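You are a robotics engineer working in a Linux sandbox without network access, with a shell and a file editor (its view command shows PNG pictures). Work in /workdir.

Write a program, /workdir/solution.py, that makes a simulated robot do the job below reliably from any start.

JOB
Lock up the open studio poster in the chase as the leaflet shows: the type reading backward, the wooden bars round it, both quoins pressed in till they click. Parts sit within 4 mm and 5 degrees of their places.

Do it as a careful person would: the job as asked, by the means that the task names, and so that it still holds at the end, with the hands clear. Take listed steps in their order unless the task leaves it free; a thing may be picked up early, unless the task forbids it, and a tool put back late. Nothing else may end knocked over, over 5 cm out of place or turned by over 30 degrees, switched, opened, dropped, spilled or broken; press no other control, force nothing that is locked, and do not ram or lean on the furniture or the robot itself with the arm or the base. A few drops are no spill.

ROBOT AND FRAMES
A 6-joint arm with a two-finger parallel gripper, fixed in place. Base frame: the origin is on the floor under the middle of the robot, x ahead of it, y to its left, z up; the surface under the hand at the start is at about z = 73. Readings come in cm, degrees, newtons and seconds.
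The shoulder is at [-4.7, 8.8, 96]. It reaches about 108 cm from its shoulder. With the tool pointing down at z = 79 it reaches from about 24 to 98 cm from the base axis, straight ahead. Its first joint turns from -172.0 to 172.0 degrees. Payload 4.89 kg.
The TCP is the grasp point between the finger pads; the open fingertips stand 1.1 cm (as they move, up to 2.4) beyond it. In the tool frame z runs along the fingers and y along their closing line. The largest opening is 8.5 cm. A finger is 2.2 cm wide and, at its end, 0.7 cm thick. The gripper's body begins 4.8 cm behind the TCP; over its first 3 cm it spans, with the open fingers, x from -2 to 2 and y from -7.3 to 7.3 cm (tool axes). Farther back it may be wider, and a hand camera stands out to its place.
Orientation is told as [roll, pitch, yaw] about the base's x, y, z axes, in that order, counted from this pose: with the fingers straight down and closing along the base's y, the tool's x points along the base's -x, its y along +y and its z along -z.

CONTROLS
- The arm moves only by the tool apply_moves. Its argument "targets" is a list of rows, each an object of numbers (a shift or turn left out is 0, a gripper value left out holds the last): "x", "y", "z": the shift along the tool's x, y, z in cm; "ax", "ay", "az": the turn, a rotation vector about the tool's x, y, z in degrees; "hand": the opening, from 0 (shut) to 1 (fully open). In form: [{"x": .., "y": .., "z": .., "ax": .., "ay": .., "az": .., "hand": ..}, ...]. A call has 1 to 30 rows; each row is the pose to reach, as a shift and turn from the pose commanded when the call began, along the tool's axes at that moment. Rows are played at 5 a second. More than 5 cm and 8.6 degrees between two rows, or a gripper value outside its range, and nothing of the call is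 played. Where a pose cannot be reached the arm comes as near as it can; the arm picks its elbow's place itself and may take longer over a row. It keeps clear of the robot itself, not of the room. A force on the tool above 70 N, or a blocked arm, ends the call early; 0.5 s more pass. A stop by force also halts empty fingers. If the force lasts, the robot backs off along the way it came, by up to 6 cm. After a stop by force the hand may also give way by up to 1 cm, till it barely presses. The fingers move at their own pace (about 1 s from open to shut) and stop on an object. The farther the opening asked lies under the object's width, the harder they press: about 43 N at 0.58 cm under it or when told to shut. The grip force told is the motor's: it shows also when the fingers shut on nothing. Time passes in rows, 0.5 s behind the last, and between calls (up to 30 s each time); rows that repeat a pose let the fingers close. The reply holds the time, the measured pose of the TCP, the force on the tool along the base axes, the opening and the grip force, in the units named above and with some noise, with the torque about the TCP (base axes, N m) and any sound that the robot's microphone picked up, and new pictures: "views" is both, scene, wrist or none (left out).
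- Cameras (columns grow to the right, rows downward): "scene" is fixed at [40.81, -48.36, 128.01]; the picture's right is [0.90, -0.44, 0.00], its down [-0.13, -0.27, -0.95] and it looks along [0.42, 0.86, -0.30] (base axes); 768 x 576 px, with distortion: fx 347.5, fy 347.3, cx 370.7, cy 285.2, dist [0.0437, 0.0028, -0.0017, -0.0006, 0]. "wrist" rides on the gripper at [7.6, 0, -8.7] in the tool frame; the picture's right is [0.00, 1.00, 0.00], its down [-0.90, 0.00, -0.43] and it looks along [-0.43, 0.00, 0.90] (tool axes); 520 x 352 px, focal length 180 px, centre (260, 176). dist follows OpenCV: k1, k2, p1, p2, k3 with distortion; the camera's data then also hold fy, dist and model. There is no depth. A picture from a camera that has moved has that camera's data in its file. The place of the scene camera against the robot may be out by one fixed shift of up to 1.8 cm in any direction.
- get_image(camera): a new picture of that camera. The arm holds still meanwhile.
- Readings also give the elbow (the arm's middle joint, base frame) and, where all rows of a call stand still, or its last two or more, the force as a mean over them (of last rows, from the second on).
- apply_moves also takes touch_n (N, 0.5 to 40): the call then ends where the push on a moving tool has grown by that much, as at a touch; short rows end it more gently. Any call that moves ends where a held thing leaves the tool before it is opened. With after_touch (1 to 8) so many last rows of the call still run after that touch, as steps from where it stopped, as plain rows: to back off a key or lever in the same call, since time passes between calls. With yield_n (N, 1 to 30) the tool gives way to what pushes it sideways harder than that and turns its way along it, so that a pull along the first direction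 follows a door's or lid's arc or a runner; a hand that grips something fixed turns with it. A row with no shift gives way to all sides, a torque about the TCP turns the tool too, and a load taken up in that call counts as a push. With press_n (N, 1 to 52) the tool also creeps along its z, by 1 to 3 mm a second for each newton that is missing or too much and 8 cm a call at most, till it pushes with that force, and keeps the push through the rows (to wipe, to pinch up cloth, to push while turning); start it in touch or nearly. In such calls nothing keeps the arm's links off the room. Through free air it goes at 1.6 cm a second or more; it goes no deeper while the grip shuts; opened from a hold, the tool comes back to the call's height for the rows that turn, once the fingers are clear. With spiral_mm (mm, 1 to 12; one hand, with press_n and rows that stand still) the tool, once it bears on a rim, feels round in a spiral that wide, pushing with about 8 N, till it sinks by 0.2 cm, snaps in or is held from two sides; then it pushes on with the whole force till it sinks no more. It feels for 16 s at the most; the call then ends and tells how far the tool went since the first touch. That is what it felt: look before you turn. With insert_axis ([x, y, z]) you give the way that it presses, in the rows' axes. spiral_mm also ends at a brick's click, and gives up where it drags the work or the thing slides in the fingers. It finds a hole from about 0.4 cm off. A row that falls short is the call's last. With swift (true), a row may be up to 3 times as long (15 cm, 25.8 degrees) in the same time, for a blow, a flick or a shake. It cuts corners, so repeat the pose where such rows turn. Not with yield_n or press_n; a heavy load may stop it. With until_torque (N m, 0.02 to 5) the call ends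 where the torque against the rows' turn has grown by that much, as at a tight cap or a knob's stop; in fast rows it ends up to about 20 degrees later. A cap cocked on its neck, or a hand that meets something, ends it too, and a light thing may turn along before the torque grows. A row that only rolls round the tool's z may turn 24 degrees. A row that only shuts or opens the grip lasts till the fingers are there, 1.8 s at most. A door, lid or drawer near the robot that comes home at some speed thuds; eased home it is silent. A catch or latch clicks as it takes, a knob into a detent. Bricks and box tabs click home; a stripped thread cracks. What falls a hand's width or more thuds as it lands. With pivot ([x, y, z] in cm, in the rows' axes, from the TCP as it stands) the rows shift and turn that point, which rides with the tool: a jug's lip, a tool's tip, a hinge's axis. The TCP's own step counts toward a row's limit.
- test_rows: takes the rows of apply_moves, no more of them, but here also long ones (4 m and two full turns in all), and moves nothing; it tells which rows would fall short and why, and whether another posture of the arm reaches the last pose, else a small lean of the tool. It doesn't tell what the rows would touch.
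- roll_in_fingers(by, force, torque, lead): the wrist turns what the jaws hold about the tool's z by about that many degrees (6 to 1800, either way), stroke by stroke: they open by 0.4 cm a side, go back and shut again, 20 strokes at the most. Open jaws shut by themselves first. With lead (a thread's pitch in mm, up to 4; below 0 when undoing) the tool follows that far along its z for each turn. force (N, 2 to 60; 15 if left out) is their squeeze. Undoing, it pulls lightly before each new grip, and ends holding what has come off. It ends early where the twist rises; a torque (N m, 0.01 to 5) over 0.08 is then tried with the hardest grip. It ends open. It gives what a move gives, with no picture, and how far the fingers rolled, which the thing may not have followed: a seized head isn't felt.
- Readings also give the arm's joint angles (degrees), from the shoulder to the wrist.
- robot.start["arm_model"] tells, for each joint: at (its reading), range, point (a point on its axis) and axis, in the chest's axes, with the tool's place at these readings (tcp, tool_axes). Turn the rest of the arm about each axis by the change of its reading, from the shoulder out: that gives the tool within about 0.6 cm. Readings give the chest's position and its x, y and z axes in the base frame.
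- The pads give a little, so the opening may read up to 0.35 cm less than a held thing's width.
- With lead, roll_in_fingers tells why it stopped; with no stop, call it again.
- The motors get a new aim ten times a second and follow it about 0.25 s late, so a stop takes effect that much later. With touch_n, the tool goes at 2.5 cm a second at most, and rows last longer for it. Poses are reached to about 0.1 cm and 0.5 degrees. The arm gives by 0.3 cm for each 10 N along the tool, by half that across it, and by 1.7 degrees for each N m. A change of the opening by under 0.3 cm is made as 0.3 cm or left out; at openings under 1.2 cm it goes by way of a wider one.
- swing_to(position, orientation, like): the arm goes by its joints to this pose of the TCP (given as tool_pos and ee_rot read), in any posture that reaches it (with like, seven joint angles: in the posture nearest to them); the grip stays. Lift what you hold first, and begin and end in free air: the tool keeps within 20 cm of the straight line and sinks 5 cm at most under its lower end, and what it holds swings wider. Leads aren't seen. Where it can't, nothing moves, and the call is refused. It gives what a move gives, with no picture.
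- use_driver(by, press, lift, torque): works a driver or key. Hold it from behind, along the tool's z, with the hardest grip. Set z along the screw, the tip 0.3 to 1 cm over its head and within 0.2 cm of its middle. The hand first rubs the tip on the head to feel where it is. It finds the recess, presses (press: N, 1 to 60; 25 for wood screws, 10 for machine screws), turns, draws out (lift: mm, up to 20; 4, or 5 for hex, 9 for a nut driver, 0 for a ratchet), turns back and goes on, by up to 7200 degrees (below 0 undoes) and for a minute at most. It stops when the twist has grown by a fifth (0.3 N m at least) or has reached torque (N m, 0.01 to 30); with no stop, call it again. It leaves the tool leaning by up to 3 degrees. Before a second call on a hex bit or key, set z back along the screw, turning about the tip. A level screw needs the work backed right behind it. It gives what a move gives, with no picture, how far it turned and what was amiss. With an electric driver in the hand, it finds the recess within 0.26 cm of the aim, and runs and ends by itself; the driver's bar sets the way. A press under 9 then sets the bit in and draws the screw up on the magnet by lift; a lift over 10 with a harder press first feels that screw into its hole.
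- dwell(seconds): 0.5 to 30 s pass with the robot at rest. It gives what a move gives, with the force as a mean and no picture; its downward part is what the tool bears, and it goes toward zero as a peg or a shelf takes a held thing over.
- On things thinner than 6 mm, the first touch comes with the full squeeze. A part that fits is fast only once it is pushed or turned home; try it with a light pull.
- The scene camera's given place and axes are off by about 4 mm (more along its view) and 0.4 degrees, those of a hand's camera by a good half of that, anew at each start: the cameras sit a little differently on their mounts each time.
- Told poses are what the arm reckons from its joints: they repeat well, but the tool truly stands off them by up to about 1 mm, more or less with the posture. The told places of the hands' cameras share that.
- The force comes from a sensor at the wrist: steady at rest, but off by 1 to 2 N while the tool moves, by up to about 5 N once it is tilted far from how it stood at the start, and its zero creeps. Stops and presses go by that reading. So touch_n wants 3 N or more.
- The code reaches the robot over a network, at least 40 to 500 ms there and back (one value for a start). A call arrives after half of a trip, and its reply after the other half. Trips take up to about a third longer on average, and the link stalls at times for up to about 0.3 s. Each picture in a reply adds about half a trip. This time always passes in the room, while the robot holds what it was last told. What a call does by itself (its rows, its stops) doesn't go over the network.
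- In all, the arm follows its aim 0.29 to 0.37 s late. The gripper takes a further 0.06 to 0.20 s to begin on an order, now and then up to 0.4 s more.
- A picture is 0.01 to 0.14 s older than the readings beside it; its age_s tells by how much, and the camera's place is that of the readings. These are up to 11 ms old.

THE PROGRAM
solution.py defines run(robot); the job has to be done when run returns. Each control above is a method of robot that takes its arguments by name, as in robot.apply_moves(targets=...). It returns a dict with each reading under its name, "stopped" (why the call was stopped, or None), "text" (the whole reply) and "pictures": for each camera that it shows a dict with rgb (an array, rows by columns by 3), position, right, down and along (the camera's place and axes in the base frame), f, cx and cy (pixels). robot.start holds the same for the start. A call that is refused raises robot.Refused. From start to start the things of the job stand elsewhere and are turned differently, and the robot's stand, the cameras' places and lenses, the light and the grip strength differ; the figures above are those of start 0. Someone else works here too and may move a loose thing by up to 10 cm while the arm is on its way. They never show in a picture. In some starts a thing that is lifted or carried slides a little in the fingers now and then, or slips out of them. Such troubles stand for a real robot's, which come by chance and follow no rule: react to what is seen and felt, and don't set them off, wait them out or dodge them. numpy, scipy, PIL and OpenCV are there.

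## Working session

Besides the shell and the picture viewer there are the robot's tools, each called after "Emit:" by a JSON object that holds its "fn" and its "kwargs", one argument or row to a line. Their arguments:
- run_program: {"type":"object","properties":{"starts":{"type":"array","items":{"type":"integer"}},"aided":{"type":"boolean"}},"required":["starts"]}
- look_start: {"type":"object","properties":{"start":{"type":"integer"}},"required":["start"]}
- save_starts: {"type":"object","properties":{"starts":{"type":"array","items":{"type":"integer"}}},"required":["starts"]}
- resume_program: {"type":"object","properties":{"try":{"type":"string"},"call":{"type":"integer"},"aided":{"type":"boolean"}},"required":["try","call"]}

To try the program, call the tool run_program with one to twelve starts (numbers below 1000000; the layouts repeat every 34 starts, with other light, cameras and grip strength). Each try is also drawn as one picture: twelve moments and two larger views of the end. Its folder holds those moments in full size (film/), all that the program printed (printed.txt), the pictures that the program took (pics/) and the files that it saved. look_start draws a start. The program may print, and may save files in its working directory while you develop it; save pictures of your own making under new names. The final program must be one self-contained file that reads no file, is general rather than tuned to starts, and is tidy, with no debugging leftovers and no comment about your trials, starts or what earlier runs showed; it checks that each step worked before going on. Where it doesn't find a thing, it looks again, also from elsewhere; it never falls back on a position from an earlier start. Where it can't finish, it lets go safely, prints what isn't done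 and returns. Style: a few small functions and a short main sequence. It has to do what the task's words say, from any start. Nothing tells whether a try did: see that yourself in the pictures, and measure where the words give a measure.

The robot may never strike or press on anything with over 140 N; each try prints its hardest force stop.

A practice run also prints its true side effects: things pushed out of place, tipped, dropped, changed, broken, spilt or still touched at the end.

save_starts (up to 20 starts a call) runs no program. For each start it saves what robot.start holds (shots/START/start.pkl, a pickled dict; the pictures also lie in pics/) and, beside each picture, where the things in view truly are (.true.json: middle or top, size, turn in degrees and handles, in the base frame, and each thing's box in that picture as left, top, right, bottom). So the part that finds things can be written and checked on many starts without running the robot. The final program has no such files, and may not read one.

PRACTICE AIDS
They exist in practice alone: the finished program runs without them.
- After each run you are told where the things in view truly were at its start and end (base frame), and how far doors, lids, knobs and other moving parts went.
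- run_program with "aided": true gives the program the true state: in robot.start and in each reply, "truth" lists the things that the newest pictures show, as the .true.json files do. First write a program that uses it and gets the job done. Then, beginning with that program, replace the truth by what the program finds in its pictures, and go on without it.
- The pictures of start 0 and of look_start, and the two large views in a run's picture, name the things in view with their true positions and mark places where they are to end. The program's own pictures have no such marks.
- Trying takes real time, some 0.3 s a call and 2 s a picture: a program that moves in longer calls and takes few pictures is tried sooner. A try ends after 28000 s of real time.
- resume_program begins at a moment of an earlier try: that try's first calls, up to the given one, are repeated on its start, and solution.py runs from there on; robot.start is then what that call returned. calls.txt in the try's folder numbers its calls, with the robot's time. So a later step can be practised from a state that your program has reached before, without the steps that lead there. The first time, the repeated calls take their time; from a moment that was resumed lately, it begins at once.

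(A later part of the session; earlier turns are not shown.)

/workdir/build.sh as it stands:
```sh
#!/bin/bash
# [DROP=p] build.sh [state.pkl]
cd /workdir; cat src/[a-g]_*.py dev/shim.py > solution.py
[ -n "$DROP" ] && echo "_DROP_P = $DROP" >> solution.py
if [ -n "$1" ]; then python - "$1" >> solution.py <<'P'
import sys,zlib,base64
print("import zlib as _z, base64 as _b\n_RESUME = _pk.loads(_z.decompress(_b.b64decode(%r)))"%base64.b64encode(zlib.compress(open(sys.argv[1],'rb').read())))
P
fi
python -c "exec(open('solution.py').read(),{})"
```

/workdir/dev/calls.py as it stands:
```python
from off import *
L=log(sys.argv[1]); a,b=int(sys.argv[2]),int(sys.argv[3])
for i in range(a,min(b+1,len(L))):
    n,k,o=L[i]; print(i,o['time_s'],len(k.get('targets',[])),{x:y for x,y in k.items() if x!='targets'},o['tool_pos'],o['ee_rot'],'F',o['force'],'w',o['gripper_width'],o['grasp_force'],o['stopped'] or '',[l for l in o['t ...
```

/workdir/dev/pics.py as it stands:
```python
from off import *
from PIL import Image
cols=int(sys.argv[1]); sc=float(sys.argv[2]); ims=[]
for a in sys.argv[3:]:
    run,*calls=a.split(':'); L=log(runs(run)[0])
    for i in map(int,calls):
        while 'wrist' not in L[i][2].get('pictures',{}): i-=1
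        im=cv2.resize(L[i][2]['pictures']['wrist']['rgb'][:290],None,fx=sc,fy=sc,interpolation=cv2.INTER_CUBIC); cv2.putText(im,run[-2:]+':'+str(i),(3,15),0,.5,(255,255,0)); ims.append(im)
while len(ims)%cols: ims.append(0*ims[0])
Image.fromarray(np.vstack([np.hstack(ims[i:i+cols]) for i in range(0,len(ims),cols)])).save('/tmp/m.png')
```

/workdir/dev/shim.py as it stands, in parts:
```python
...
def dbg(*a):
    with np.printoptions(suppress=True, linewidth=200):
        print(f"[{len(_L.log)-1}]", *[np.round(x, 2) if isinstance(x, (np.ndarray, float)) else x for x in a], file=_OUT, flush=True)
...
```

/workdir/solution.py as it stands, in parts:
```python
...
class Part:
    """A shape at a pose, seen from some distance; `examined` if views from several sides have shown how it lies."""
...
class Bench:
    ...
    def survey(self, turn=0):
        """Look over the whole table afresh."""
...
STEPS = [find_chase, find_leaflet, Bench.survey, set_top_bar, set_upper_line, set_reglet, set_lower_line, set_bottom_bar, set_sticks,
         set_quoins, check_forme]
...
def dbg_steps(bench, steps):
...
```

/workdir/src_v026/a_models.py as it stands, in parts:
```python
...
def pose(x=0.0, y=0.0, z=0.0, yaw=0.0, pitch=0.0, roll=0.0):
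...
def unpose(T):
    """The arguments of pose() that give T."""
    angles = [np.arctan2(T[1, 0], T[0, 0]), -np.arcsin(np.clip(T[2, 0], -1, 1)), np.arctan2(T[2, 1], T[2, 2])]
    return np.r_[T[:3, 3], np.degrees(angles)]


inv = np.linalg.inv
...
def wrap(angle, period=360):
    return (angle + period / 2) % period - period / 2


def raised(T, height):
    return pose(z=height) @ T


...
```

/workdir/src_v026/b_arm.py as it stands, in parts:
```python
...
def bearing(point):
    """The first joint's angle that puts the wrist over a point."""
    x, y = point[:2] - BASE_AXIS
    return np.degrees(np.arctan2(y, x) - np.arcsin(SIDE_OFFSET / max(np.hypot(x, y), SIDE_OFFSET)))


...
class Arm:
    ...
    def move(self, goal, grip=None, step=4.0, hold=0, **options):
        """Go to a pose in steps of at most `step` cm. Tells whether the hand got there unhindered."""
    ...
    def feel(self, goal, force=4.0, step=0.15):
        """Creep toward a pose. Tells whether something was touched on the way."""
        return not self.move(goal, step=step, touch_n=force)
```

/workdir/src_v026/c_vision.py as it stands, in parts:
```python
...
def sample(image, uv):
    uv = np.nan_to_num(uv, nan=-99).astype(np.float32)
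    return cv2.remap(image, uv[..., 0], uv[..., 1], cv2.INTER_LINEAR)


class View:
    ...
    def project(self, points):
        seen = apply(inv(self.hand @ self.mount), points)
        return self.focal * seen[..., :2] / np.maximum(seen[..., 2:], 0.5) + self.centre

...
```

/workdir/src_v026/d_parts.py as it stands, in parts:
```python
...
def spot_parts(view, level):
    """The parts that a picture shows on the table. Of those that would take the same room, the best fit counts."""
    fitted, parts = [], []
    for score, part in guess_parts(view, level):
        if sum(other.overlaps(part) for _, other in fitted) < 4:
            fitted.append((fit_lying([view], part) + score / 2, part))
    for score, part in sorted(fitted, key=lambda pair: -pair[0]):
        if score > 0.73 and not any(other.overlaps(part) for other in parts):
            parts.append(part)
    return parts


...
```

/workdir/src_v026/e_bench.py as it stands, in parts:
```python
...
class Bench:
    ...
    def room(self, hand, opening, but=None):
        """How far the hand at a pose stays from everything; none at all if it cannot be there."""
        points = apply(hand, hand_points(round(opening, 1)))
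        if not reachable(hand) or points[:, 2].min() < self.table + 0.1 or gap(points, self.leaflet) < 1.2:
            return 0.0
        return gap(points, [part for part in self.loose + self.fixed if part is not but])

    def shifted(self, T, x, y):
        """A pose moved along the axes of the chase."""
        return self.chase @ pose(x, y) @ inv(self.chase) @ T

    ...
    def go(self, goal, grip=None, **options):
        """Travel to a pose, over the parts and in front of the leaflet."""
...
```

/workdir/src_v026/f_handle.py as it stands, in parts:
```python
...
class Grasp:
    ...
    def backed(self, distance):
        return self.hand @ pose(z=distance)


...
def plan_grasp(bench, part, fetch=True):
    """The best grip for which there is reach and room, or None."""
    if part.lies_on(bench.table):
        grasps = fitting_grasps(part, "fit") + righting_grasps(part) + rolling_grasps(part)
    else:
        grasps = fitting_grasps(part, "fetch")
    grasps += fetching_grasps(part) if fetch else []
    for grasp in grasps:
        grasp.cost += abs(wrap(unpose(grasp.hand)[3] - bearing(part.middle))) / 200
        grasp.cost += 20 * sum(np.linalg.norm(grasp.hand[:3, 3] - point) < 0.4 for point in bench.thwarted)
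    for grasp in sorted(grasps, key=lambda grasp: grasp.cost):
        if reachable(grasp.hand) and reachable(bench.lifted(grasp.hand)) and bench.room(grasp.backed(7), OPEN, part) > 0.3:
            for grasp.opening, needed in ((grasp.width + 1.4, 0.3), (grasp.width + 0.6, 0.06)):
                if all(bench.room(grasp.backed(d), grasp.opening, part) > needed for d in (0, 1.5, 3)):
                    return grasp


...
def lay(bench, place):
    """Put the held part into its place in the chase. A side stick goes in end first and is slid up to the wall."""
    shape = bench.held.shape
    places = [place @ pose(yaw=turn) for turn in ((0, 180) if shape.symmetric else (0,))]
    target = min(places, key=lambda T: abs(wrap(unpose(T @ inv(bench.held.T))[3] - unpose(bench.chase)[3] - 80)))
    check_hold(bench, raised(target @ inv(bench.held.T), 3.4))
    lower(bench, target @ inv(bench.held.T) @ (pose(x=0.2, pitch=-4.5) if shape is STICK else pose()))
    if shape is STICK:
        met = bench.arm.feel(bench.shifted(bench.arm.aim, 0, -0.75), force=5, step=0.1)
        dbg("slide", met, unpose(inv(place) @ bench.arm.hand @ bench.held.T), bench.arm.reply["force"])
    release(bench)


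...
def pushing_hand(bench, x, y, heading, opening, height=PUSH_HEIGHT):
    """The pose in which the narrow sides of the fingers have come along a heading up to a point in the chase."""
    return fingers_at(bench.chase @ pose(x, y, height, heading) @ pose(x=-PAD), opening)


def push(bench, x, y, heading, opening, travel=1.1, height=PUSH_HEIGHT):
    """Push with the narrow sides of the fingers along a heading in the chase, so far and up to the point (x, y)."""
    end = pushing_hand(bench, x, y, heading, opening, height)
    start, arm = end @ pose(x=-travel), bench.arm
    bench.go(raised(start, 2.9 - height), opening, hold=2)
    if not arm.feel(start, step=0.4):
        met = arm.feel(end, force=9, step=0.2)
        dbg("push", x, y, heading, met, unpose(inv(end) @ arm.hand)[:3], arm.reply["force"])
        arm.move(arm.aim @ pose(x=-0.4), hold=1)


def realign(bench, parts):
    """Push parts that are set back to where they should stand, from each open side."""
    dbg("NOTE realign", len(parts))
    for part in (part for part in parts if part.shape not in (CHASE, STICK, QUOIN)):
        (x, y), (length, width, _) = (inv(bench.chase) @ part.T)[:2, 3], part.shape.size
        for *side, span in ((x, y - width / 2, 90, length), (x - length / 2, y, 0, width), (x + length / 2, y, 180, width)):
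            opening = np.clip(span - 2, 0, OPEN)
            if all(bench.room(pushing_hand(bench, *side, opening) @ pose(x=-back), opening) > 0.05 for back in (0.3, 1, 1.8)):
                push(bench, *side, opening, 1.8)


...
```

View /tmp/m.png

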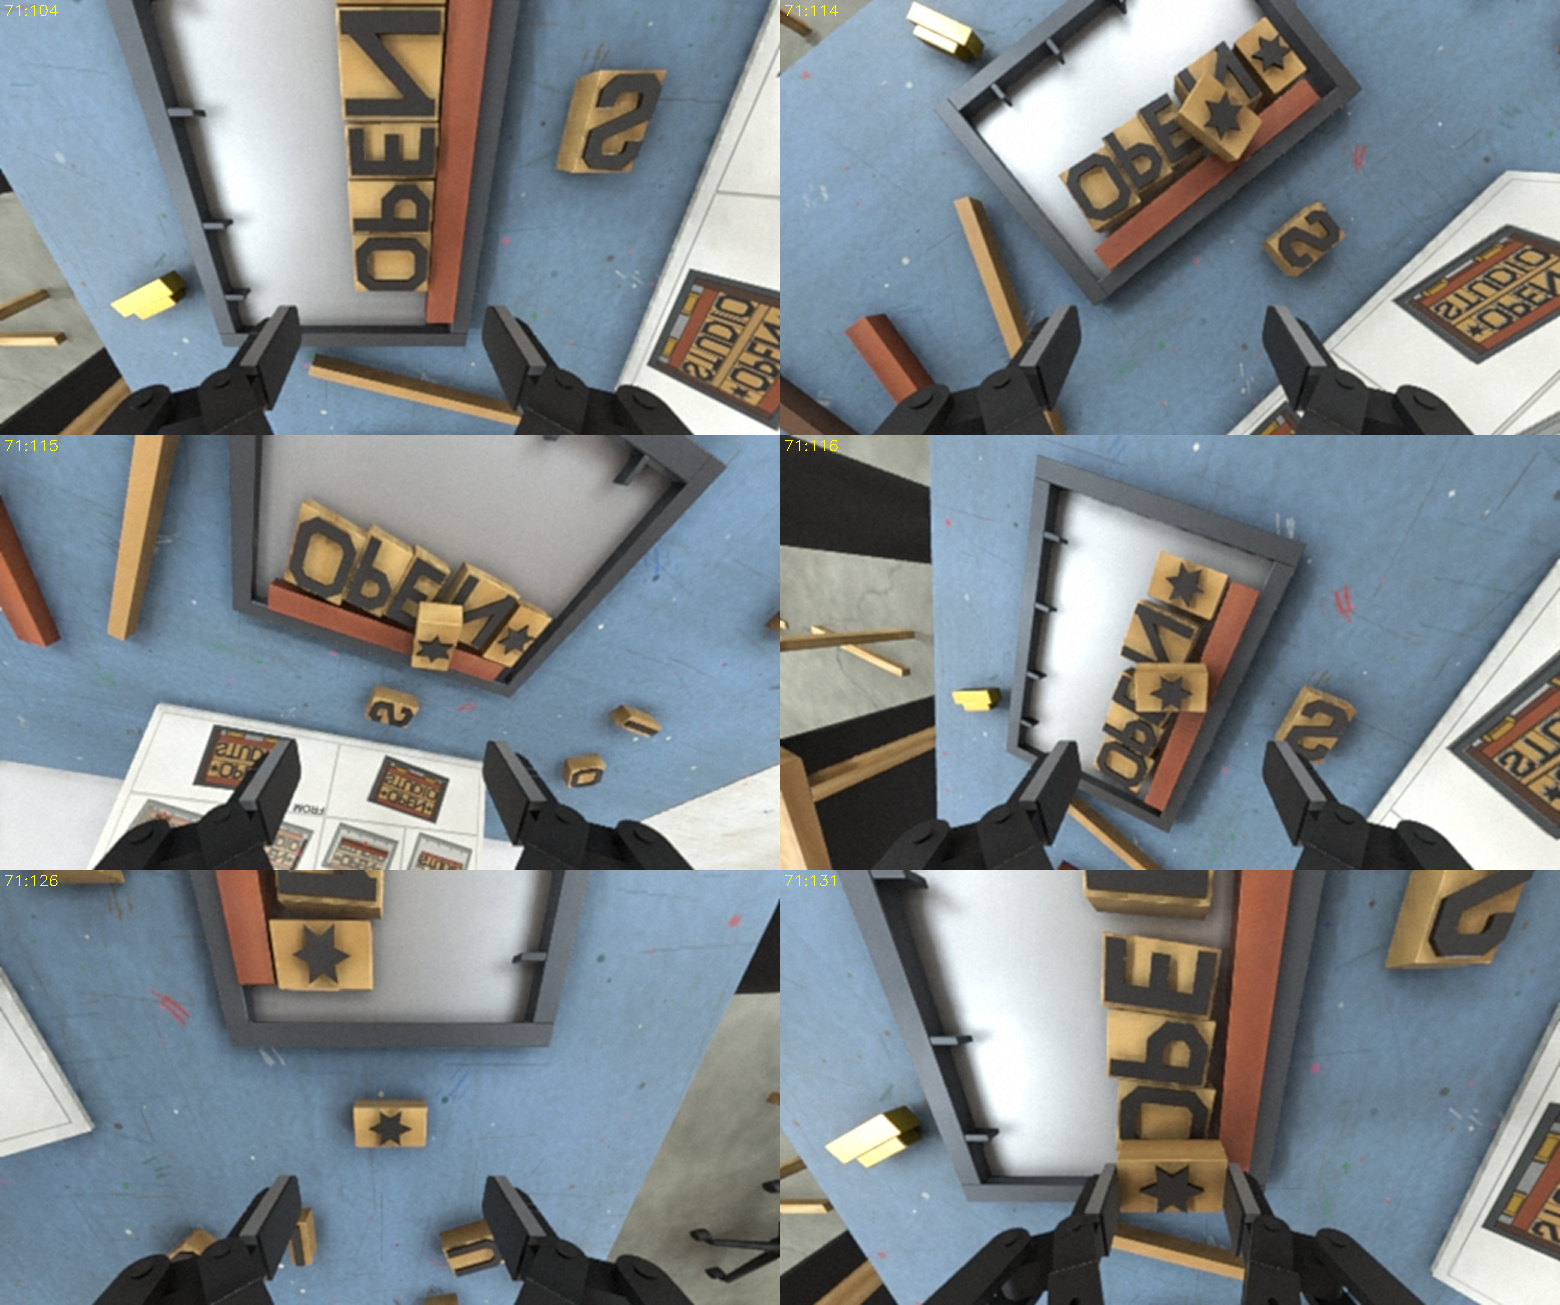

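```bash
cd /workdir; grep -n -A12 "STEP 8" runs/027_start76/dbg.txt | cut -c1-200; grep "hold" runs/027_start76/dbg.txt | cut -c1-100; cat dev/replay.py; cat dev/off.py
```

```text
70:[258] STEP 8 set_sticks
71-[259] grab side stick fit [34.49  1.81  2.84 90.61 -0.    0.  ] 
72-[264] hold 0.29 [ 0.01  0.02 -0.12] 0.24 [ 0.01 -0.05 -0.07] 1.6
73-[264] TROUBLE the side stick has shifted in the fingers 
74-[265] aside [-20.54 -11.     2.96   0.    -0.     0.  ]
75-[270] NOTE realign 16
76-[275] push -10.2 7.53 0 False [ 0.02 -0.03  0.04] [-0.4, 0.0, 0.4]
77-[281] push 10.6 7.53 180 False [-0.02 -0.04 -0.03] [0.0, -0.5, 0.6]
78-[287] push -10.2 4.03 0 False [-0.01  0.   -0.01] [-0.5, 0.5, -0.2]
79-[293] push 10.6 4.03 180 False [ 0.02 -0.04  0.  ] [0.3, -0.6, -0.2]
80-[299] push -10.2 0.93 0 False [-0.   -0.05 -0.05] [-0.7, 0.1, 0.4]
81-[305] push 10.6 0.93 180 False [-0.04  0.02 -0.05] [0.0, -0.4, 0.5]
82-[311] push -10.2 -2.17 0 False [-0.07 -0.04  0.  ] [-0.2, 0.5, 0.0]
[28] hold 1.0 [ 0.04  0.   -0.18] 1.0 [ 0.   -0.13 -0.18] 2.0
[39] hold 0.84 [ 0.02 -0.   -0.16] 0.88 [-0.    0.03 -0.13] 5.0
[61] hold 0.62 [-0.05  0.02  0.17] 0.71 [ 0.   -0.11  0.05] 5.0
[72] hold 0.84 [ 0.03  0.   -0.07] 0.84 [ 0.    0.04 -0.08] 5.0
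[83] hold 0.61 [-0.01 -0.01  0.21] 0.66 [-0.01 -0.05  0.1 ] 5.0
[94] hold 0.67 [-0.04  0.01 -0.  ] 0.72 [-0.   -0.1   0.07] 5.0
[116] hold 0.92 [-0.06 -0.01  0.04] 0.91 [-0.   -0.1   0.04] 5.0
[139] hold 1.0 [ 0.02  0.   -0.15] 1.0 [ 0.   -0.08 -0.14] 1.2
[168] hold 0.71 [ 0.03  0.02 -0.12] 0.67 [ 0.03  0.04 -0.13] 5.0
[179] hold 0.97 [ 0.    0.03 -0.13] 0.97 [ 0.03  0.   -0.14] 5.0
[190] hold 0.5 [-0.04  0.01  0.39] 0.52 [ 0.   -0.12  0.15] 5.0
[201] hold 0.56 [-0.02  0.03  0.07] 0.66 [ 0.02 -0.07 -0.02] 5.0
[212] hold 0.95 [0.   0.01 0.02] 0.95 [0.   0.   0.02] 5.0
[223] hold 0.8 [-0.07 -0.    0.06] 0.9 [-0.   -0.13 -0.  ] 5.0
[246] hold 1.0 [ 0.03 -0.   -0.14] 1.0 [-0.01 -0.08 -0.16] 2.0
[264] hold 0.29 [ 0.01  0.02 -0.12] 0.24 [ 0.01 -0.05 -0.07] 1.6
[343] hold 0.84 [ 0.01  0.   -0.15] 0.87 [-0.   -0.03 -0.17] 1.6
[387] hold 0.56 [-0.23 -0.08  0.35] 0.73 [0.02 1.06 0.3 ] 1.6
[435] hold 0.82 [ 0.01  0.   -0.09] 0.82 [ 0.   -0.05 -0.07] 1.6
[473] hold 0.93 [ 0.02 -0.01  0.03] 0.93 [-0.02  0.03  0.03] 3.6
[506] hold 1.0 [-0.06  0.   -0.05] 1.0 [-0.01 -0.11 -0.06] 3.6
"""replay.py run upto : runs the current source against the logged replies and tells how the list of loose parts changes"""
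from off import *
import os
def replay(run,upto,hook=None):
    L=log(run); g=lib(*sorted(f for f in os.listdir('/workdir/src') if f.endswith('.py')))
    class Stop(BaseException): pass
    class R:
        start=L[0][2]; Refused=KeyError; i=0
        def apply_moves(s,**k):
            s.i+=1
            if s.i>upto or s.i>=len(L): raise Stop
            if bool(k.get('views'))!=bool(L[s.i][1].get('views')) : print('diverged',s.i); raise Stop
            return L[s.i][2]
    r=R(); g.update(dbg=lambda *a:0,dbg_if=lambda *a:0,truth_error=lambda p:'',dbg_steps=lambda b,s:s)
    hook and hook(g,r)
    try: g['run'](r)
    except Stop: pass
    return g
def changes(g,r):
    B=g['Bench']; look=B.look
    def l(b,hand):
        old=list(b.loose); v,seen=look(b,hand)
        d=lambda p:(p.shape.name[-3:],*g['unpose'](g['inv'](b.chase)@p.T)[[0,1,3]].round().astype(int).tolist())
        for p in old:
            if p not in b.loose and not any(q.shape is p.shape and q.is_at(p.T,2,20) for q in seen):
                print(r.i,'lost',d(p),'->',[d(q) for q in seen if q.overlaps(p)],'px',v.project(p.middle).round(),'dist',round(np.linalg.norm(p.middle-v.eye)))
        return v,seen
    B.look=l
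if __name__=='__main__':
    for a in sys.argv[1:]:
        run,upto=a.split(':'); print(run); replay(runs(run)[0],int(upto),changes)
import pickle,glob,sys,types,numpy as np,cv2
def lib(*files):
    g={}
    exec(compile("".join(open('/workdir/src/'+f).read() for f in files),'lib','exec'),g); return g
class FakeArm:
    def __init__(s,g,reply): s.reply=reply; s.hand=g['pose'](*reply['tool_pos'],*reply['ee_rot'][::-1]); s.opening=reply['gripper_width']
def runs(pat): return sorted(glob.glob('/workdir/runs/'+pat))
def log(run): return pickle.load(open(run+'/log.pkl','rb'))
```

```bash
cd /workdir; python dev/pics.py 2 1.5 027_start76:264:343:387:435 027_start75:0:0 >/dev/null 2>&1 || python dev/pics.py 2 1.5 027_start76:264:343:387:435; python dev/pics.py 2 1.5 027_start76:264:343:387:435; grep -h "hold.* 1.6$\|hold.* 1.59$\|hold.* 1.61$" runs/02[0-7]*/dbg.txt | awk '{print $3}' | sort -n | head -30 | tr '\n' ' '; grep -h "hold.* 1.6$" runs/02[0-7]*/dbg.txt | wc -l; sed -n '/\[38[0-9]\]/p' runs/027_start76/dbg.txt
```

```text
0.29 0.56 0.6 0.62 0.69 0.69 0.73 0.73 0.73 0.73 0.74 0.74 0.76 0.76 0.76 0.77 0.78 0.78 0.78 0.79 0.79 0.79 0.79 0.8 0.8 0.8 0.8 0.8 0.81 0.81 39
[382] grab side stick fit [22.23  4.73  2.84 29.91 -0.    0.  ] 
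[387] hold 0.56 [-0.23 -0.08  0.35] 0.73 [0.02 1.06 0.3 ] 1.6
[387] TROUBLE the side stick has shifted in the fingers 
[388] aside [ 27.54  -3.     2.96 180.    -0.     0.  ]
```

View /tmp/m.png

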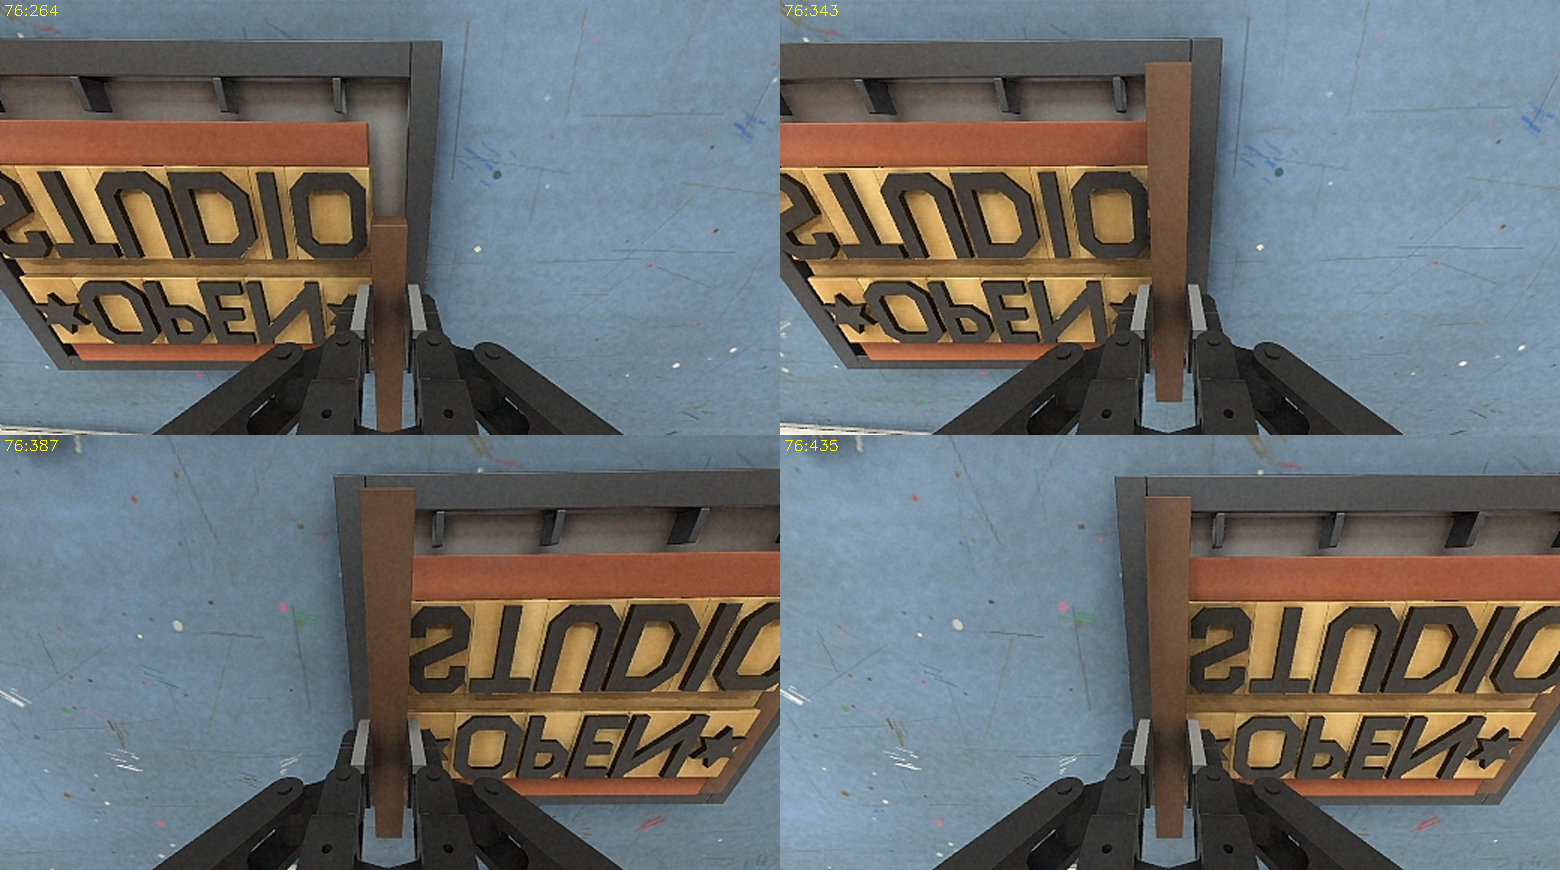

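```bash
cd /workdir/dev; python replay.py 027_start71:72 027_start69:140 027_start76:60; grep -c survey ../runs/027*/dbg.txt; grep -h "not confirmed" ../runs/027*/dbg.txt | cut -c1-220
```

```text
027_start71
16 lost ('r E', -34, -15, 44) -> [('r D', -35, -16, 44)] px [263. 101.] dist 28
17 lost ('r N', -19, -7, 96) -> [('r I', -19, -5, 96)] px [157.  -7.] dist 33
45 lost ('oin', 9, -15, 116) -> [('oin', 8, -15, 115)] px [203.  75.] dist 30
45 lost ('r I', -19, -5, 96) -> [('r N', -19, -6, 96)] px [339. 209.] dist 35
53 lost ('r E', 3, -15, 172) -> [('r I', 2, -15, 172)] px [14. 51.] dist 28
64 lost ('r S', -3, 16, 91) -> [('r T', -3, 16, -89)] px [208. 262.] dist 42
64 lost ('r I', 2, -15, 172) -> [('r E', 3, -15, 172)] px [251. 101.] dist 28
68 lost ('r T', -3, 16, -89) -> [('r S', -3, 16, 90)] px [263. 146.] dist 29
72 lost ('oin', 8, -15, 115) -> [('oin', 9, -15, 117)] px [265. 214.] dist 23
027_start69
17 lost ('r D', -27, 11, 18) -> [('r O', -27, 11, -162)] px [208. 144.] dist 30
18 lost ('r D', -34, 25, 12) -> [('r O', -33, 25, -171)] px [227. 112.] dist 28
19 lost ('bar', 30, 2, 98) -> [('bar', 29, 4, 99)] px [18. 20.] dist 42
19 lost ('bar', 20, 4, 98) -> [('bar', 19, 7, 98)] px [105.  43.] dist 35
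22 lost ('oin', 33, -14, 91) -> [('oin', 32, -14, 91)] px [280. 105.] dist 28
89 lost ('r U', -42, 22, -14) -> [('r P', -41, 21, 75)] px [193. 240.] dist 27
027_start76
17 lost ('r T', -18, 9, -96) -> [('r U', -18, 9, 84)] px [151. 122.] dist 33
17 lost ('r T', -49, 4, -10) -> [('r D', -49, 4, 81)] px [355. 128.] dist 32
23 lost ('ick', 42, 9, 72) -> [('ick', 41, 7, 73)] px [165. 208.] dist 26
../runs/027_start68/dbg.txt:2
../runs/027_start69/dbg.txt:3
../runs/027_start70/dbg.txt:2
../runs/027_start71/dbg.txt:4
../runs/027_start72/dbg.txt:2
../runs/027_start73/dbg.txt:2
../runs/027_start74/dbg.txt:2
../runs/027_start75/dbg.txt:2
../runs/027_start76/dbg.txt:2
../runs/027_start77/dbg.txt:2
../runs/027_start78/dbg.txt:2
../runs/027_start79/dbg.txt:2
[297] not confirmed quoin [('quoin', 17.1, 14.0, -120.6, -0.0)]
[298] not confirmed quoin [('quoin', 17.0, 14.0, -119.4, -0.0)]
[299] not confirmed quoin [('quoin', 17.1, 13.9, -121.6, -0.0)]
[300] not confirmed quoin [('quoin', 17.0, 14.0, -119.7, -0.0)]
[265] not confirmed side stick [('side stick', 41.9, 11.5, 152.6, 0.0)]
[301] not confirmed side stick [('side stick', 41.1, 17.1, 80.6, 0.0)]
[302] not confirmed side stick [('side stick', 41.5, 19.7, 80.6, 0.0)]
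[308] not confirmed quoin [('quoin', 19.7, -10.0, 56.1, 0.0)]
[309] not confirmed quoin [('quoin', 19.6, -9.9, 57.5, 0.0)]
[337] not confirmed side stick [('side stick', -16.3, -11.0, 179.8, 0.0)]
[371] not confirmed side stick [('side stick', 42.0, 8.7, 72.5, 0.0)]
[67] not confirmed letter P [('letter U', -13.3, -16.7, -115.5, 0.0), ('letter O', -27.4, -15.4, 164.7, 0.0), ('letter S', -20.0, -11.6, 179.6, 0.0)]
[259] not confirmed side stick [('side stick', 36.0, -10.4, 86.3, 0.0)]
[293] not confirmed side stick [('side stick', 50.7, 9.0, 62.3, 0.0)]
```

```bash
cd /workdir; f=$(grep -l "\[297\] not confirmed quoin" runs/027*/dbg.txt); echo $f; grep -A16 "STEP 9" $f | cut -c1-200; python dev/calls.py $(dirname $f) 293 303 | cut -c1-150
```

```text
runs/027_start68/dbg.txt
[279] STEP 9 set_quoins
[282] fits [(0.78, 0.95, [74.0, 44.0, 73.8, 90.9, -0.0, -90.0]), (0.78, 0.95, [74.0, 44.0, 73.8, -89.1, 0.0, 90.0]), (0.78, 0.95, [74.0, 44.0, 73.8, -89.1, 0.0, 90.0])]
[282] examine quoin [[5.8, 18.4, 0.2, 136.0, -0.0, -90.0]] 
[283] grab quoin right [  4.36  16.93   1.9   45.9  -25.     0.  ] 
[287] aside [ 18.4   13.19   1.78 -30.    60.    -0.  ]
[296] fits [(0.79, 0.89, [78.9, 32.9, 73.0, -165.2, -0.0, -0.0]), (0.79, 0.89, [78.9, 32.9, 73.0, 14.8, 0.0, 0.0]), (0.79, 0.89, [78.9, 32.9, 73.0, -165.2, -0.0, 0.0])]
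[296] examine quoin [[17.0, 14.0, -0.6, -120.2, -0.0, -0.0]] 
[297] not confirmed quoin [('quoin', 17.1, 14.0, -120.6, -0.0)]
[298] not confirmed quoin [('quoin', 17.0, 14.0, -119.4, -0.0)]
[299] not confirmed quoin [('quoin', 17.1, 13.9, -121.6, -0.0)]
[300] not confirmed quoin [('quoin', 17.0, 14.0, -119.7, -0.0)]
[301] grab quoin fit [ 17.1   13.93   3.38 -30.3    0.    -0.  ] 
[306] hold 1.0 [-0.1  -0.    0.03] 1.0 [-0.   -0.16  0.03] 3.6
[308] lay 0.03 False [ 0.02  0.02  0.13 -0.23  0.    0.  ] [-1.3, -0.7, 2.2]
[312] top [ 0.04 -0.    0.15] [-0.8, 0.5, 0.5]
[316] press [-5.8, -2.2, 22.6] snap
[320] fits [(0.82, 0.96, [80.2, -5.2, 73.8, 103.9, -0.0, 90.0]), (0.82, 0.96, [80.2, -5.2, 73.8, -76.1, 0.0, -90.0]), (0.81, 0.96, [80.2, -5.2, 73.8, -76.1, -0.0, -90.0])]
293 650.3 1 {} [79.86, 29.26, 78.68] [-0.1, 60.1, -75.0] F [-1.4, -1.8, -1.3] w 5.52 0.0  []
294 653.5 12 {'views': 'wrist'} [79.19, 31.65, 88.7] [0.1, -17.8, -75.5] F [-0.8, 0.7, -1.3] w 8.52 0.0  []
295 656.2 9 {'views': 'wrist'} [86.55, 25.09, 83.88] [0.0, 25.0, -45.2] F [-1.1, -0.4, -1.0] w 8.52 0.1  []
296 659.5 12 {'views': 'wrist'} [80.09, 33.19, 88.72] [0.0, -18.0, 14.7] F [-0.9, 0.7, -0.3] w 8.52 0.2  []
297 665.0 14 {'views': 'wrist'} [78.84, 32.85, 84.02] [-0.2, -0.1, -74.9] F [-0.2, 0.4, -1.1] w 8.52 0.1  []
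298 671.0 25 {'views': 'wrist'} [78.88, 32.85, 84.04] [-0.1, -0.2, 104.2] F [-0.7, 0.3, -1.2] w 8.52 0.1  []
299 676.9 25 {'views': 'wrist'} [78.87, 32.87, 83.97] [0.0, -0.1, -74.4] F [-0.5, -0.4, -1.0] w 8.52 0.0  []
300 682.9 25 {'views': 'wrist'} [78.85, 32.8, 84.01] [-0.1, -0.1, 103.2] F [-0.3, 0.7, -0.8] w 8.52 0.2  []
301 688.8 25 {'views': 'wrist'} [78.88, 32.88, 84.01] [0.0, 0.0, -74.7] F [-0.3, 0.2, -1.0] w 8.52 0.0  []
302 690.8 5 {} [78.89, 32.76, 79.59] [0.0, 0.0, -75.2] F [-0.5, 0.2, -0.1] w 5.04 0.1  []
303 693.1 8 {'touch_n': 6} [78.9, 32.76, 76.99] [0.1, 0.0, -75.2] F [-0.3, 0.4, 0.3] w 5.04 0.1  []
```

```bash
cd /workdir; python dev/calls.py runs/027_start76 258 265 | cut -c1-170; python dev/pics.py 2 1.2 027_start76:259:264:337:338
```

```text
258 587.6 6 {'views': 'wrist'} [64.31, 49.54, 85.32] [0.2, 5.0, 45.0] F [-0.2, -0.3, 0.6] w 8.52 0.0  []
259 590.9 11 {'views': 'wrist'} [86.04, 22.52, 83.42] [-0.1, 0.2, 45.4] F [-0.3, -0.3, 0.4] w 8.52 0.0  []
260 592.9 5 {} [86.08, 22.52, 79.06] [-0.1, 0.2, 45.4] F [0.0, 0.0, 0.4] w 3.04 0.0  []
261 595.4 8 {'touch_n': 6} [86.07, 22.51, 76.43] [-0.1, 0.2, 45.4] F [-0.4, 0.0, 0.6] w 3.04 0.0  []
262 597.4 3 {} [86.06, 22.51, 76.44] [-0.1, 0.2, 45.4] F [-0.4, -0.1, 0.6] w 1.6 22.5  []
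263 598.8 3 {} [86.05, 22.52, 80.27] [0.3, -0.1, 45.4] F [-0.1, -0.6, -0.1] w 1.6 21.6  []
264 602.4 14 {'views': 'wrist'} [53.5, 54.55, 80.49] [0.1, -0.1, 45.4] F [0.0, -0.4, 0.4] w 1.6 21.5  []
265 604.0 3 {} [53.51, 54.54, 80.5] [0.1, -0.1, 45.4] F [0.1, -0.2, 0.4] w 1.6 22.2  []
```

View /tmp/m.png

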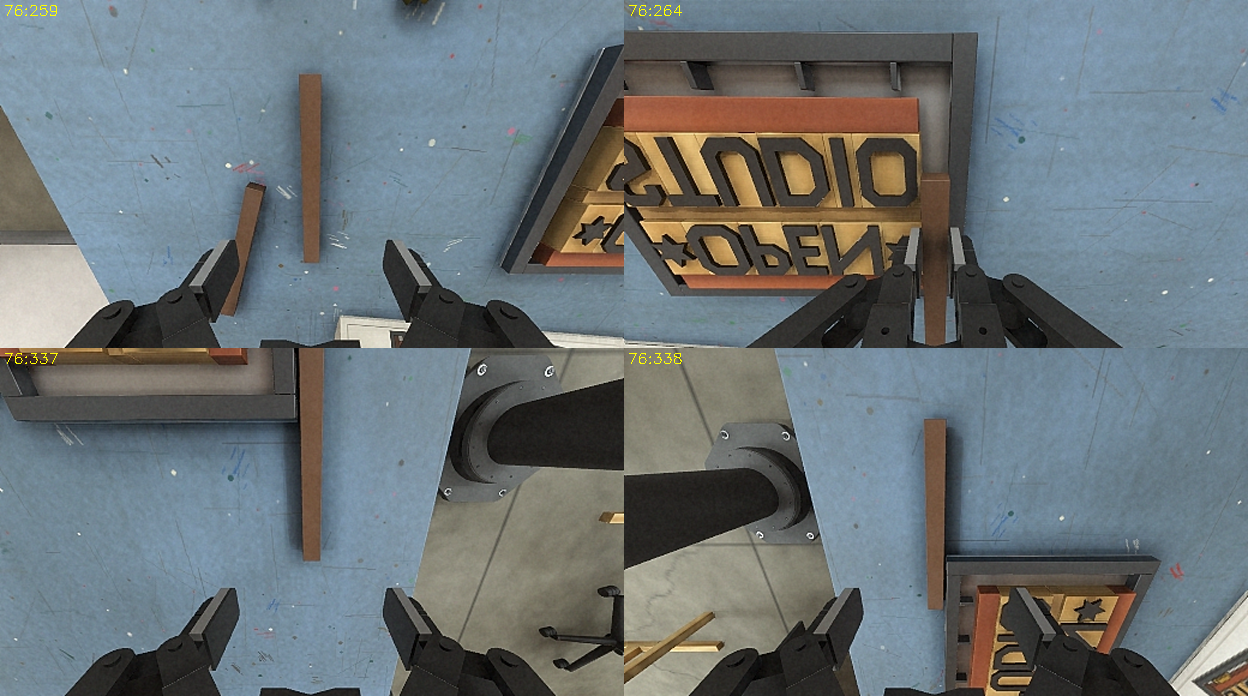

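```bash
cd /workdir; python - <<'E'
import re
def sub(f,a,b):
    s=open(f).read(); assert s.count(a)==1,(f,a,s.count(a)); open(f,'w').write(s.replace(a,b))
F='src/f_handle.py'
sub(F,'''        grasp.cost += abs(wrap(unpose(grasp.hand)[3] - bearing(part.middle))) / 200
''','''        grasp.cost += abs(wrap(unpose(grasp.hand)[3] - bearing(part.middle))) / 200
        grasp.cost += min(3, np.linalg.norm(grasp.backed(7) - bench.arm.aim)) / 15
''')
sub(F,'''    """Push with the narrow sides of the fingers along a heading in the chase, so far and up to the point (x, y)."""
    end = pushing_hand(bench, x, y, heading, opening, height)
    start, arm = end @ pose(x=-travel), bench.arm
    bench.go(raised(start, 2.9 - height), opening, hold=2)
    if not arm.feel(start, step=0.4):
        met = arm.feel(end, force=9, step=0.2)
        dbg("push", x, y, heading, met, unpose(inv(end) @ arm.hand)[:3], arm.reply["force"])
        arm.move(arm.aim @ pose(x=-0.4), hold=1)
''','''    """Push along a heading in the chase, so far and up to the point (x, y). Tells whether the fingers had room to begin."""
    end = pushing_hand(bench, x, y, heading, opening, height)
    start, arm = end @ pose(x=-travel), bench.arm
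    bench.go(raised(start, 2.9 - height), opening, hold=2)
    if arm.feel(start, step=0.4):
        dbg("NOTE push landed", x, y, heading, travel)
        return False
    arm.feel(end, force=9, step=0.2)
    dbg("push", x, y, heading, bool(arm.reply["stopped"]), unpose(inv(end) @ arm.hand)[:3], arm.reply["force"])
    arm.move(arm.aim @ pose(x=-0.4), hold=1)
    return True
''')
sub(F,'''            if all(bench.room(pushing_hand(bench, *side, opening) @ pose(x=-back), opening) > 0.05 for back in (0.3, 1, 1.8)):
                push(bench, *side, opening, 1.8)
''','''            end = pushing_hand(bench, *side, opening)
            for travel in (4.5, 3, 1.8):
                clear = all(bench.room(end @ pose(x=-back), opening) > 0.05 for back in np.linspace(0.3, travel, 5))
                if clear and push(bench, *side, opening, travel):
                    break
''')
F='src/d_parts.py'
sub(F,'''    """The parts that a picture shows on the table. Of those that would take the same room, the best fit counts."""
    fitted, parts = [], []
''','''    """The parts that a picture shows on the table. Of those that would take the same room, the best fit counts.

    A part at the picture's rim or by the fingers may be cut off, and counts as seen from farther away.
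    """
    fitted, parts, clear = [], [], cv2.erode(view.free, np.ones((15, 15)))
''')
sub(F,'''            parts.append(part)
    return parts
''','''            part.distance += 15 * (sample(clear, view.project(part.corners)[None]).min() < 0.5)
            parts.append(part)
    return parts
''')
sub('src/f_handle.py','''        met = bench.arm.feel(bench.shifted(bench.arm.aim, 0, -0.75), force=5, step=0.1)
        dbg("slide", met, unpose''','''        bench.arm.feel(bench.shifted(bench.arm.aim, 0, -0.75), force=5, step=0.1)
        dbg("slide", bool(bench.arm.reply["stopped"]), unpose''')
E
cat dev/surv.py | head -40; cd dev; python replay.py 027_start71:60 027_start69:100
```

```text
"""first-survey results of the current source on logged runs, against the truth-free count"""
from replay import *
from multiprocessing import Pool
def one(run):
    out=[]
    def hook(g,r):
        g['dbg']=lambda *a: out.append(a) if a[0]=='survey' else 0
    replay(run,22,hook); 
    want=sorted('D E I N O O P S T U fur fur quo quo r r reg sid sid'.split())
    got=out[0][2] if out else []
    from collections import Counter as C
    return run[-11:],list((C(want)-C(got)).elements()),list((C(got)-C(want)).elements())
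if __name__=='__main__':
    for r in Pool(4).map(one,sum((runs(p) for p in sys.argv[1:]),[])):
        if r[1] or r[2]: print(*r)
027_start71
16 lost ('r E', -34, -15, 44) -> [('r D', -35, -16, 44)] px [263. 101.] dist 28
diverged 46
027_start69
17 lost ('r D', -27, 11, 18) -> [('r O', -27, 11, -162)] px [208. 144.] dist 30
18 lost ('r D', -34, 25, 12) -> [('r O', -33, 25, -171)] px [227. 112.] dist 28
19 lost ('bar', 30, 2, 98) -> [('bar', 29, 4, 99)] px [18. 20.] dist 42
19 lost ('bar', 20, 4, 98) -> [('bar', 19, 7, 98)] px [105.  43.] dist 35
22 lost ('oin', 33, -14, 91) -> [('oin', 32, -14, 91)] px [280. 105.] dist 28
```

```bash
cd /workdir/dev; nproc; time python surv.py '027*' '022*' 2>&1 | tail -20; echo; for r in ../runs/027* ../runs/022*; do grep -m1 "survey [0-9]" $r/dbg.txt | grep -v "19 \['D', 'E', 'I', 'N', 'O', 'O', 'P', 'S', 'T', 'U', 'fur', 'fur', 'quo', 'quo', 'r', 'r', 'reg', 'sid', 'sid'" | sed "s|^|$r |"; done
```

```text
2

../runs/027_start70 [22] survey 19 ['D', 'E', 'I', 'I', 'N', 'O', 'P', 'S', 'T', 'U', 'fur', 'fur', 'quo', 'quo', 'r', 'r', 'reg', 'sid', 'sid']
../runs/027_start71 [22] survey 19 ['D', 'E', 'I', 'I', 'O', 'O', 'P', 'S', 'T', 'U', 'fur', 'fur', 'quo', 'quo', 'r', 'r', 'reg', 'sid', 'sid']
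../runs/027_start74 [22] survey 19 ['D', 'D', 'E', 'I', 'N', 'O', 'P', 'S', 'T', 'U', 'fur', 'fur', 'quo', 'quo', 'r', 'r', 'reg', 'sid', 'sid']
../runs/022_start41 [22] survey 18 ['D', 'I', 'N', 'O', 'O', 'P', 'S', 'T', 'U', 'fur', 'fur', 'quo', 'quo', 'r', 'r', 'reg', 'sid', 'sid']
real	4m6.314s
user	8m5.896s
sys	0m1.526s
```

```bash
cd /workdir; ./build.sh runs/027_start71/state4.pkl; cat >> solution.py <<'E'
_put_in = put_in
def put_in(bench, shape, x, y, *a, **k):
    if len(bench.fixed) < 7:
        part = Part(shape, bench.chase @ pose(x, y)); bench.fixed.append(part)
        if len(bench.fixed) == 7:
            bench.loose = []; bench.survey()
        return part
    return _put_in(bench, shape, x, y, *a, **k)
E
ls runs/027_start71 | head -30; head -3 runs/027_start71/calls.txt | cut -c1-200; sed -n '125,127p' runs/027_start71/calls.txt | cut -c1-120
```

```text
calls.txt
dbg.txt
film
film.png
log.pkl
pics
printed.txt
solution.py
state0.pkl
state1.pkl
state2.pkl
state3.pkl
state4.pkl
1 2.4 s apply_moves
2 5.1 s apply_moves
3 6.2 s apply_moves
125 325.8 s apply_moves
126 331.7 s apply_moves
127 334.0 s apply_moves
```

Emit:
{"fn": "resume_program", "kwargs": {
  "try": "027_start71",
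  "call": 125
}}

```text
start 71: the program ran to its end; ended at 1147 s after 361 calls; force stops 0; side effects: none; picture: runs/028_start71/film.png
truly, at the start (base frame, cm): long furniture bar middle [59.8, 17.7, 73.8], turned 114.0 degrees; star type block middle [45.8, 71.7, 74.2], turned 42.0 degrees; letter o type block middle [25.3, 51.3, 74.2], turned 134.0 degrees; letter p type block middle [22.6, 85.0, 74.2], turned -32.0 degrees; letter e type block middle [41.2, 36.9, 74.2], turned 127.0 degrees; letter n type block middle [31.6, 58.2, 74.2], turned -129.0 degrees; star type block middle [40.4, 69.7, 74.2], turned -139.0 degrees; thin reglet middle [68.5, 39.8, 73.8], turned 26.0 degrees; letter s type block middle [59.5, 62.5, 74.2], turned 45.0 degrees; letter t type block middle [15.7, 74.7, 74.2], turned -121.0 degrees; letter u type block middle [22.2, 66.0, 74.2], turned -23.0 degrees; letter d type block middle [14.2, 62.4, 74.2], turned -1.0 degrees; letter i type block middle [34.3, 76.1, 74.2], turned -137.0 degrees; letter o type block middle [39.5, 85.7, 74.2], turned -5.0 degrees; long furniture bar middle [77.5, 34.8, 73.8], turned 41.0 degrees; side stick middle [78.4, 24.4, 73.8], turned 59.0 degrees
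truly, at the end (base frame, cm): long furniture bar middle [55.1, 54.5, 74.4], turned 135.0 degrees; star type block middle [46.3, 58.3, 74.8], turned -45.0 degrees; letter o type block middle [56.4, 48.3, 74.8], turned -45.0 degrees; letter p type block middle [53.7, 50.9, 74.8], turned -45.0 degrees; letter e type block middle [51.6, 53.0, 74.8], turned -45.0 degrees; letter n type block middle [49.0, 55.7, 74.8], turned 135.0 degrees; star type block middle [58.9, 45.7, 74.8], turned -45.0 degrees; thin reglet middle [50.4, 49.9, 74.4], turned -45.0 degrees; letter s type block middle [54.4, 41.5, 74.8], turned -45.0 degrees; letter t type block middle [51.9, 44.0, 74.8], turned -45.0 degrees; letter u type block middle [49.3, 46.6, 74.8], turned -45.0 degrees; letter d type block middle [46.5, 49.3, 74.8], turned -45.0 degrees; letter i type block middle [44.5, 51.4, 74.8], turned 135.0 degrees; letter o type block middle [42.4, 53.5, 74.8], turned 135.0 degrees; long furniture bar middle [45.8, 45.2, 74.4], turned -45.0 degrees; side stick middle [41.8, 57.2, 74.4], turned 45.0 degrees
The forme is locked up.
cpu 19
```

View /workdir/runs/028_start71/film.png

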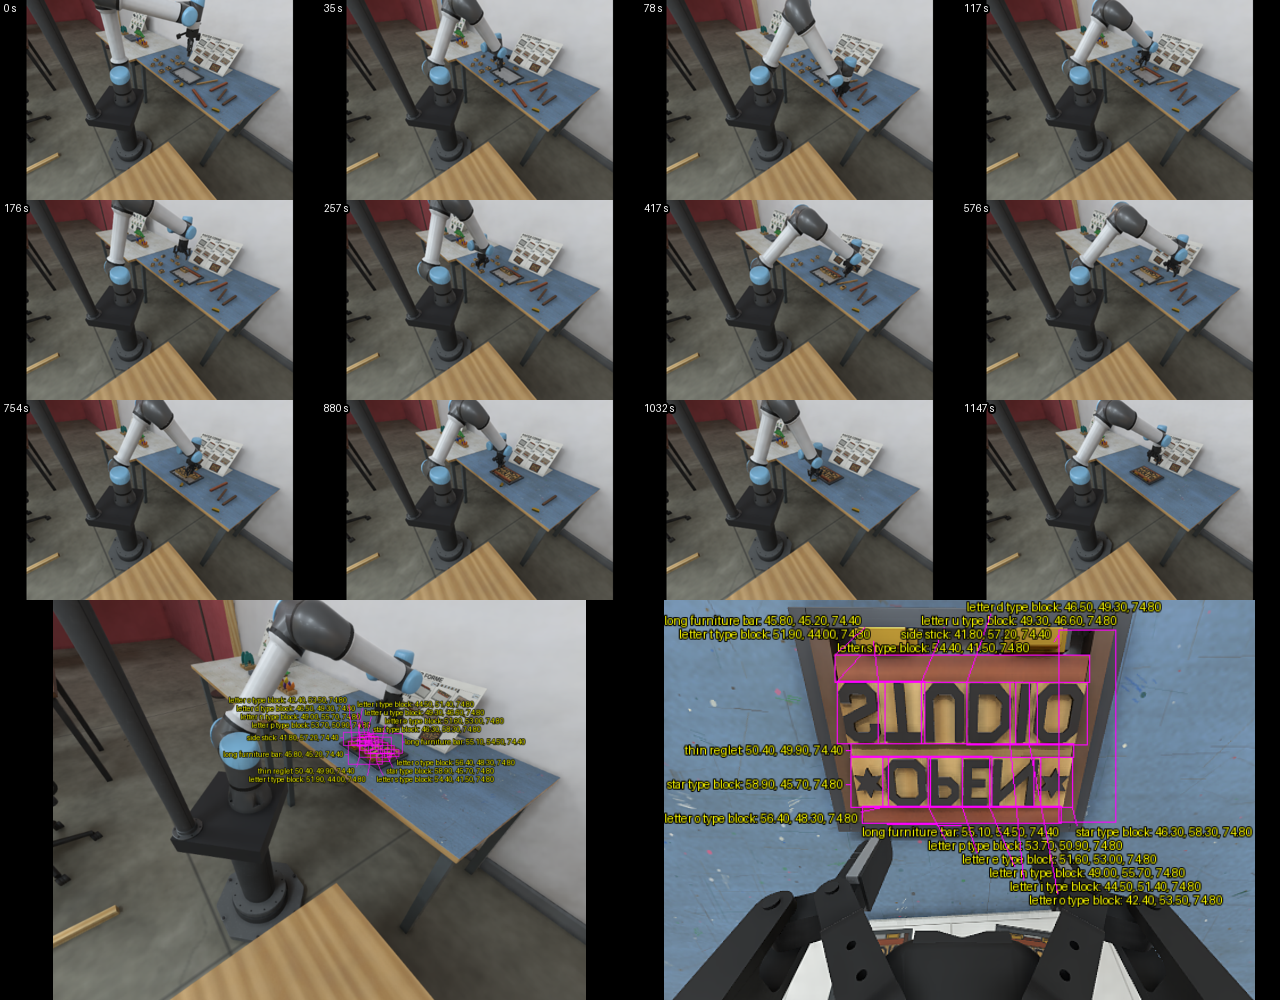

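```bash
cd /workdir; python dev/rep.py runs/028_* | cut -c1-200
```

```text
== runs/028_start71 362 calls The forme is locked up. | cpu 19
[8] survey 13 [D I O S T U fur quo quo r reg sid sid] 
[16] lay 0.39 True [-0.01 0.11 2.3 0.26 0. -0.1 <star fit>
[32] lay 0.39 True [ 0. 0.22 2.25 0.26 0. -0. <star fit>
[32] TROUBLE the star does not go into its place stopped in row 7: the force on the tool changed by as much a 
[39] NOTE realign 7 
[166] hold 0.38 [-0.28 -0.09 1.28] 0.54 [ 0.04 -0.58 0.59] 4.99 <letter D>
[190] lay 0.54 True [ 0.01 -0.07 1.47 0.15 -0. -0.3 <letter T>
```

```bash
cd /workdir; cat > final.sh <<'E'
#!/bin/bash
# strips the dev lines: src -> solution.py
cd /workdir; cat src/[a-g]_*.py | grep -v '^ *dbg\(_if\)\?(' | sed 's/dbg_steps(bench, STEPS)/STEPS/' > solution.py
grep -n "dbg\|truth" solution.py; python -c "exec(open('solution.py').read(),{})"; python -m pyflakes solution.py 2>/dev/null; wc -l solution.py
E
chmod +x final.sh; ./final.sh; awk 'length>140' solution.py | wc -l; awk 'length>120' solution.py | wc -l; cp -r src src_v029; ./build.sh
```

```text
1419 solution.py
1
66
```

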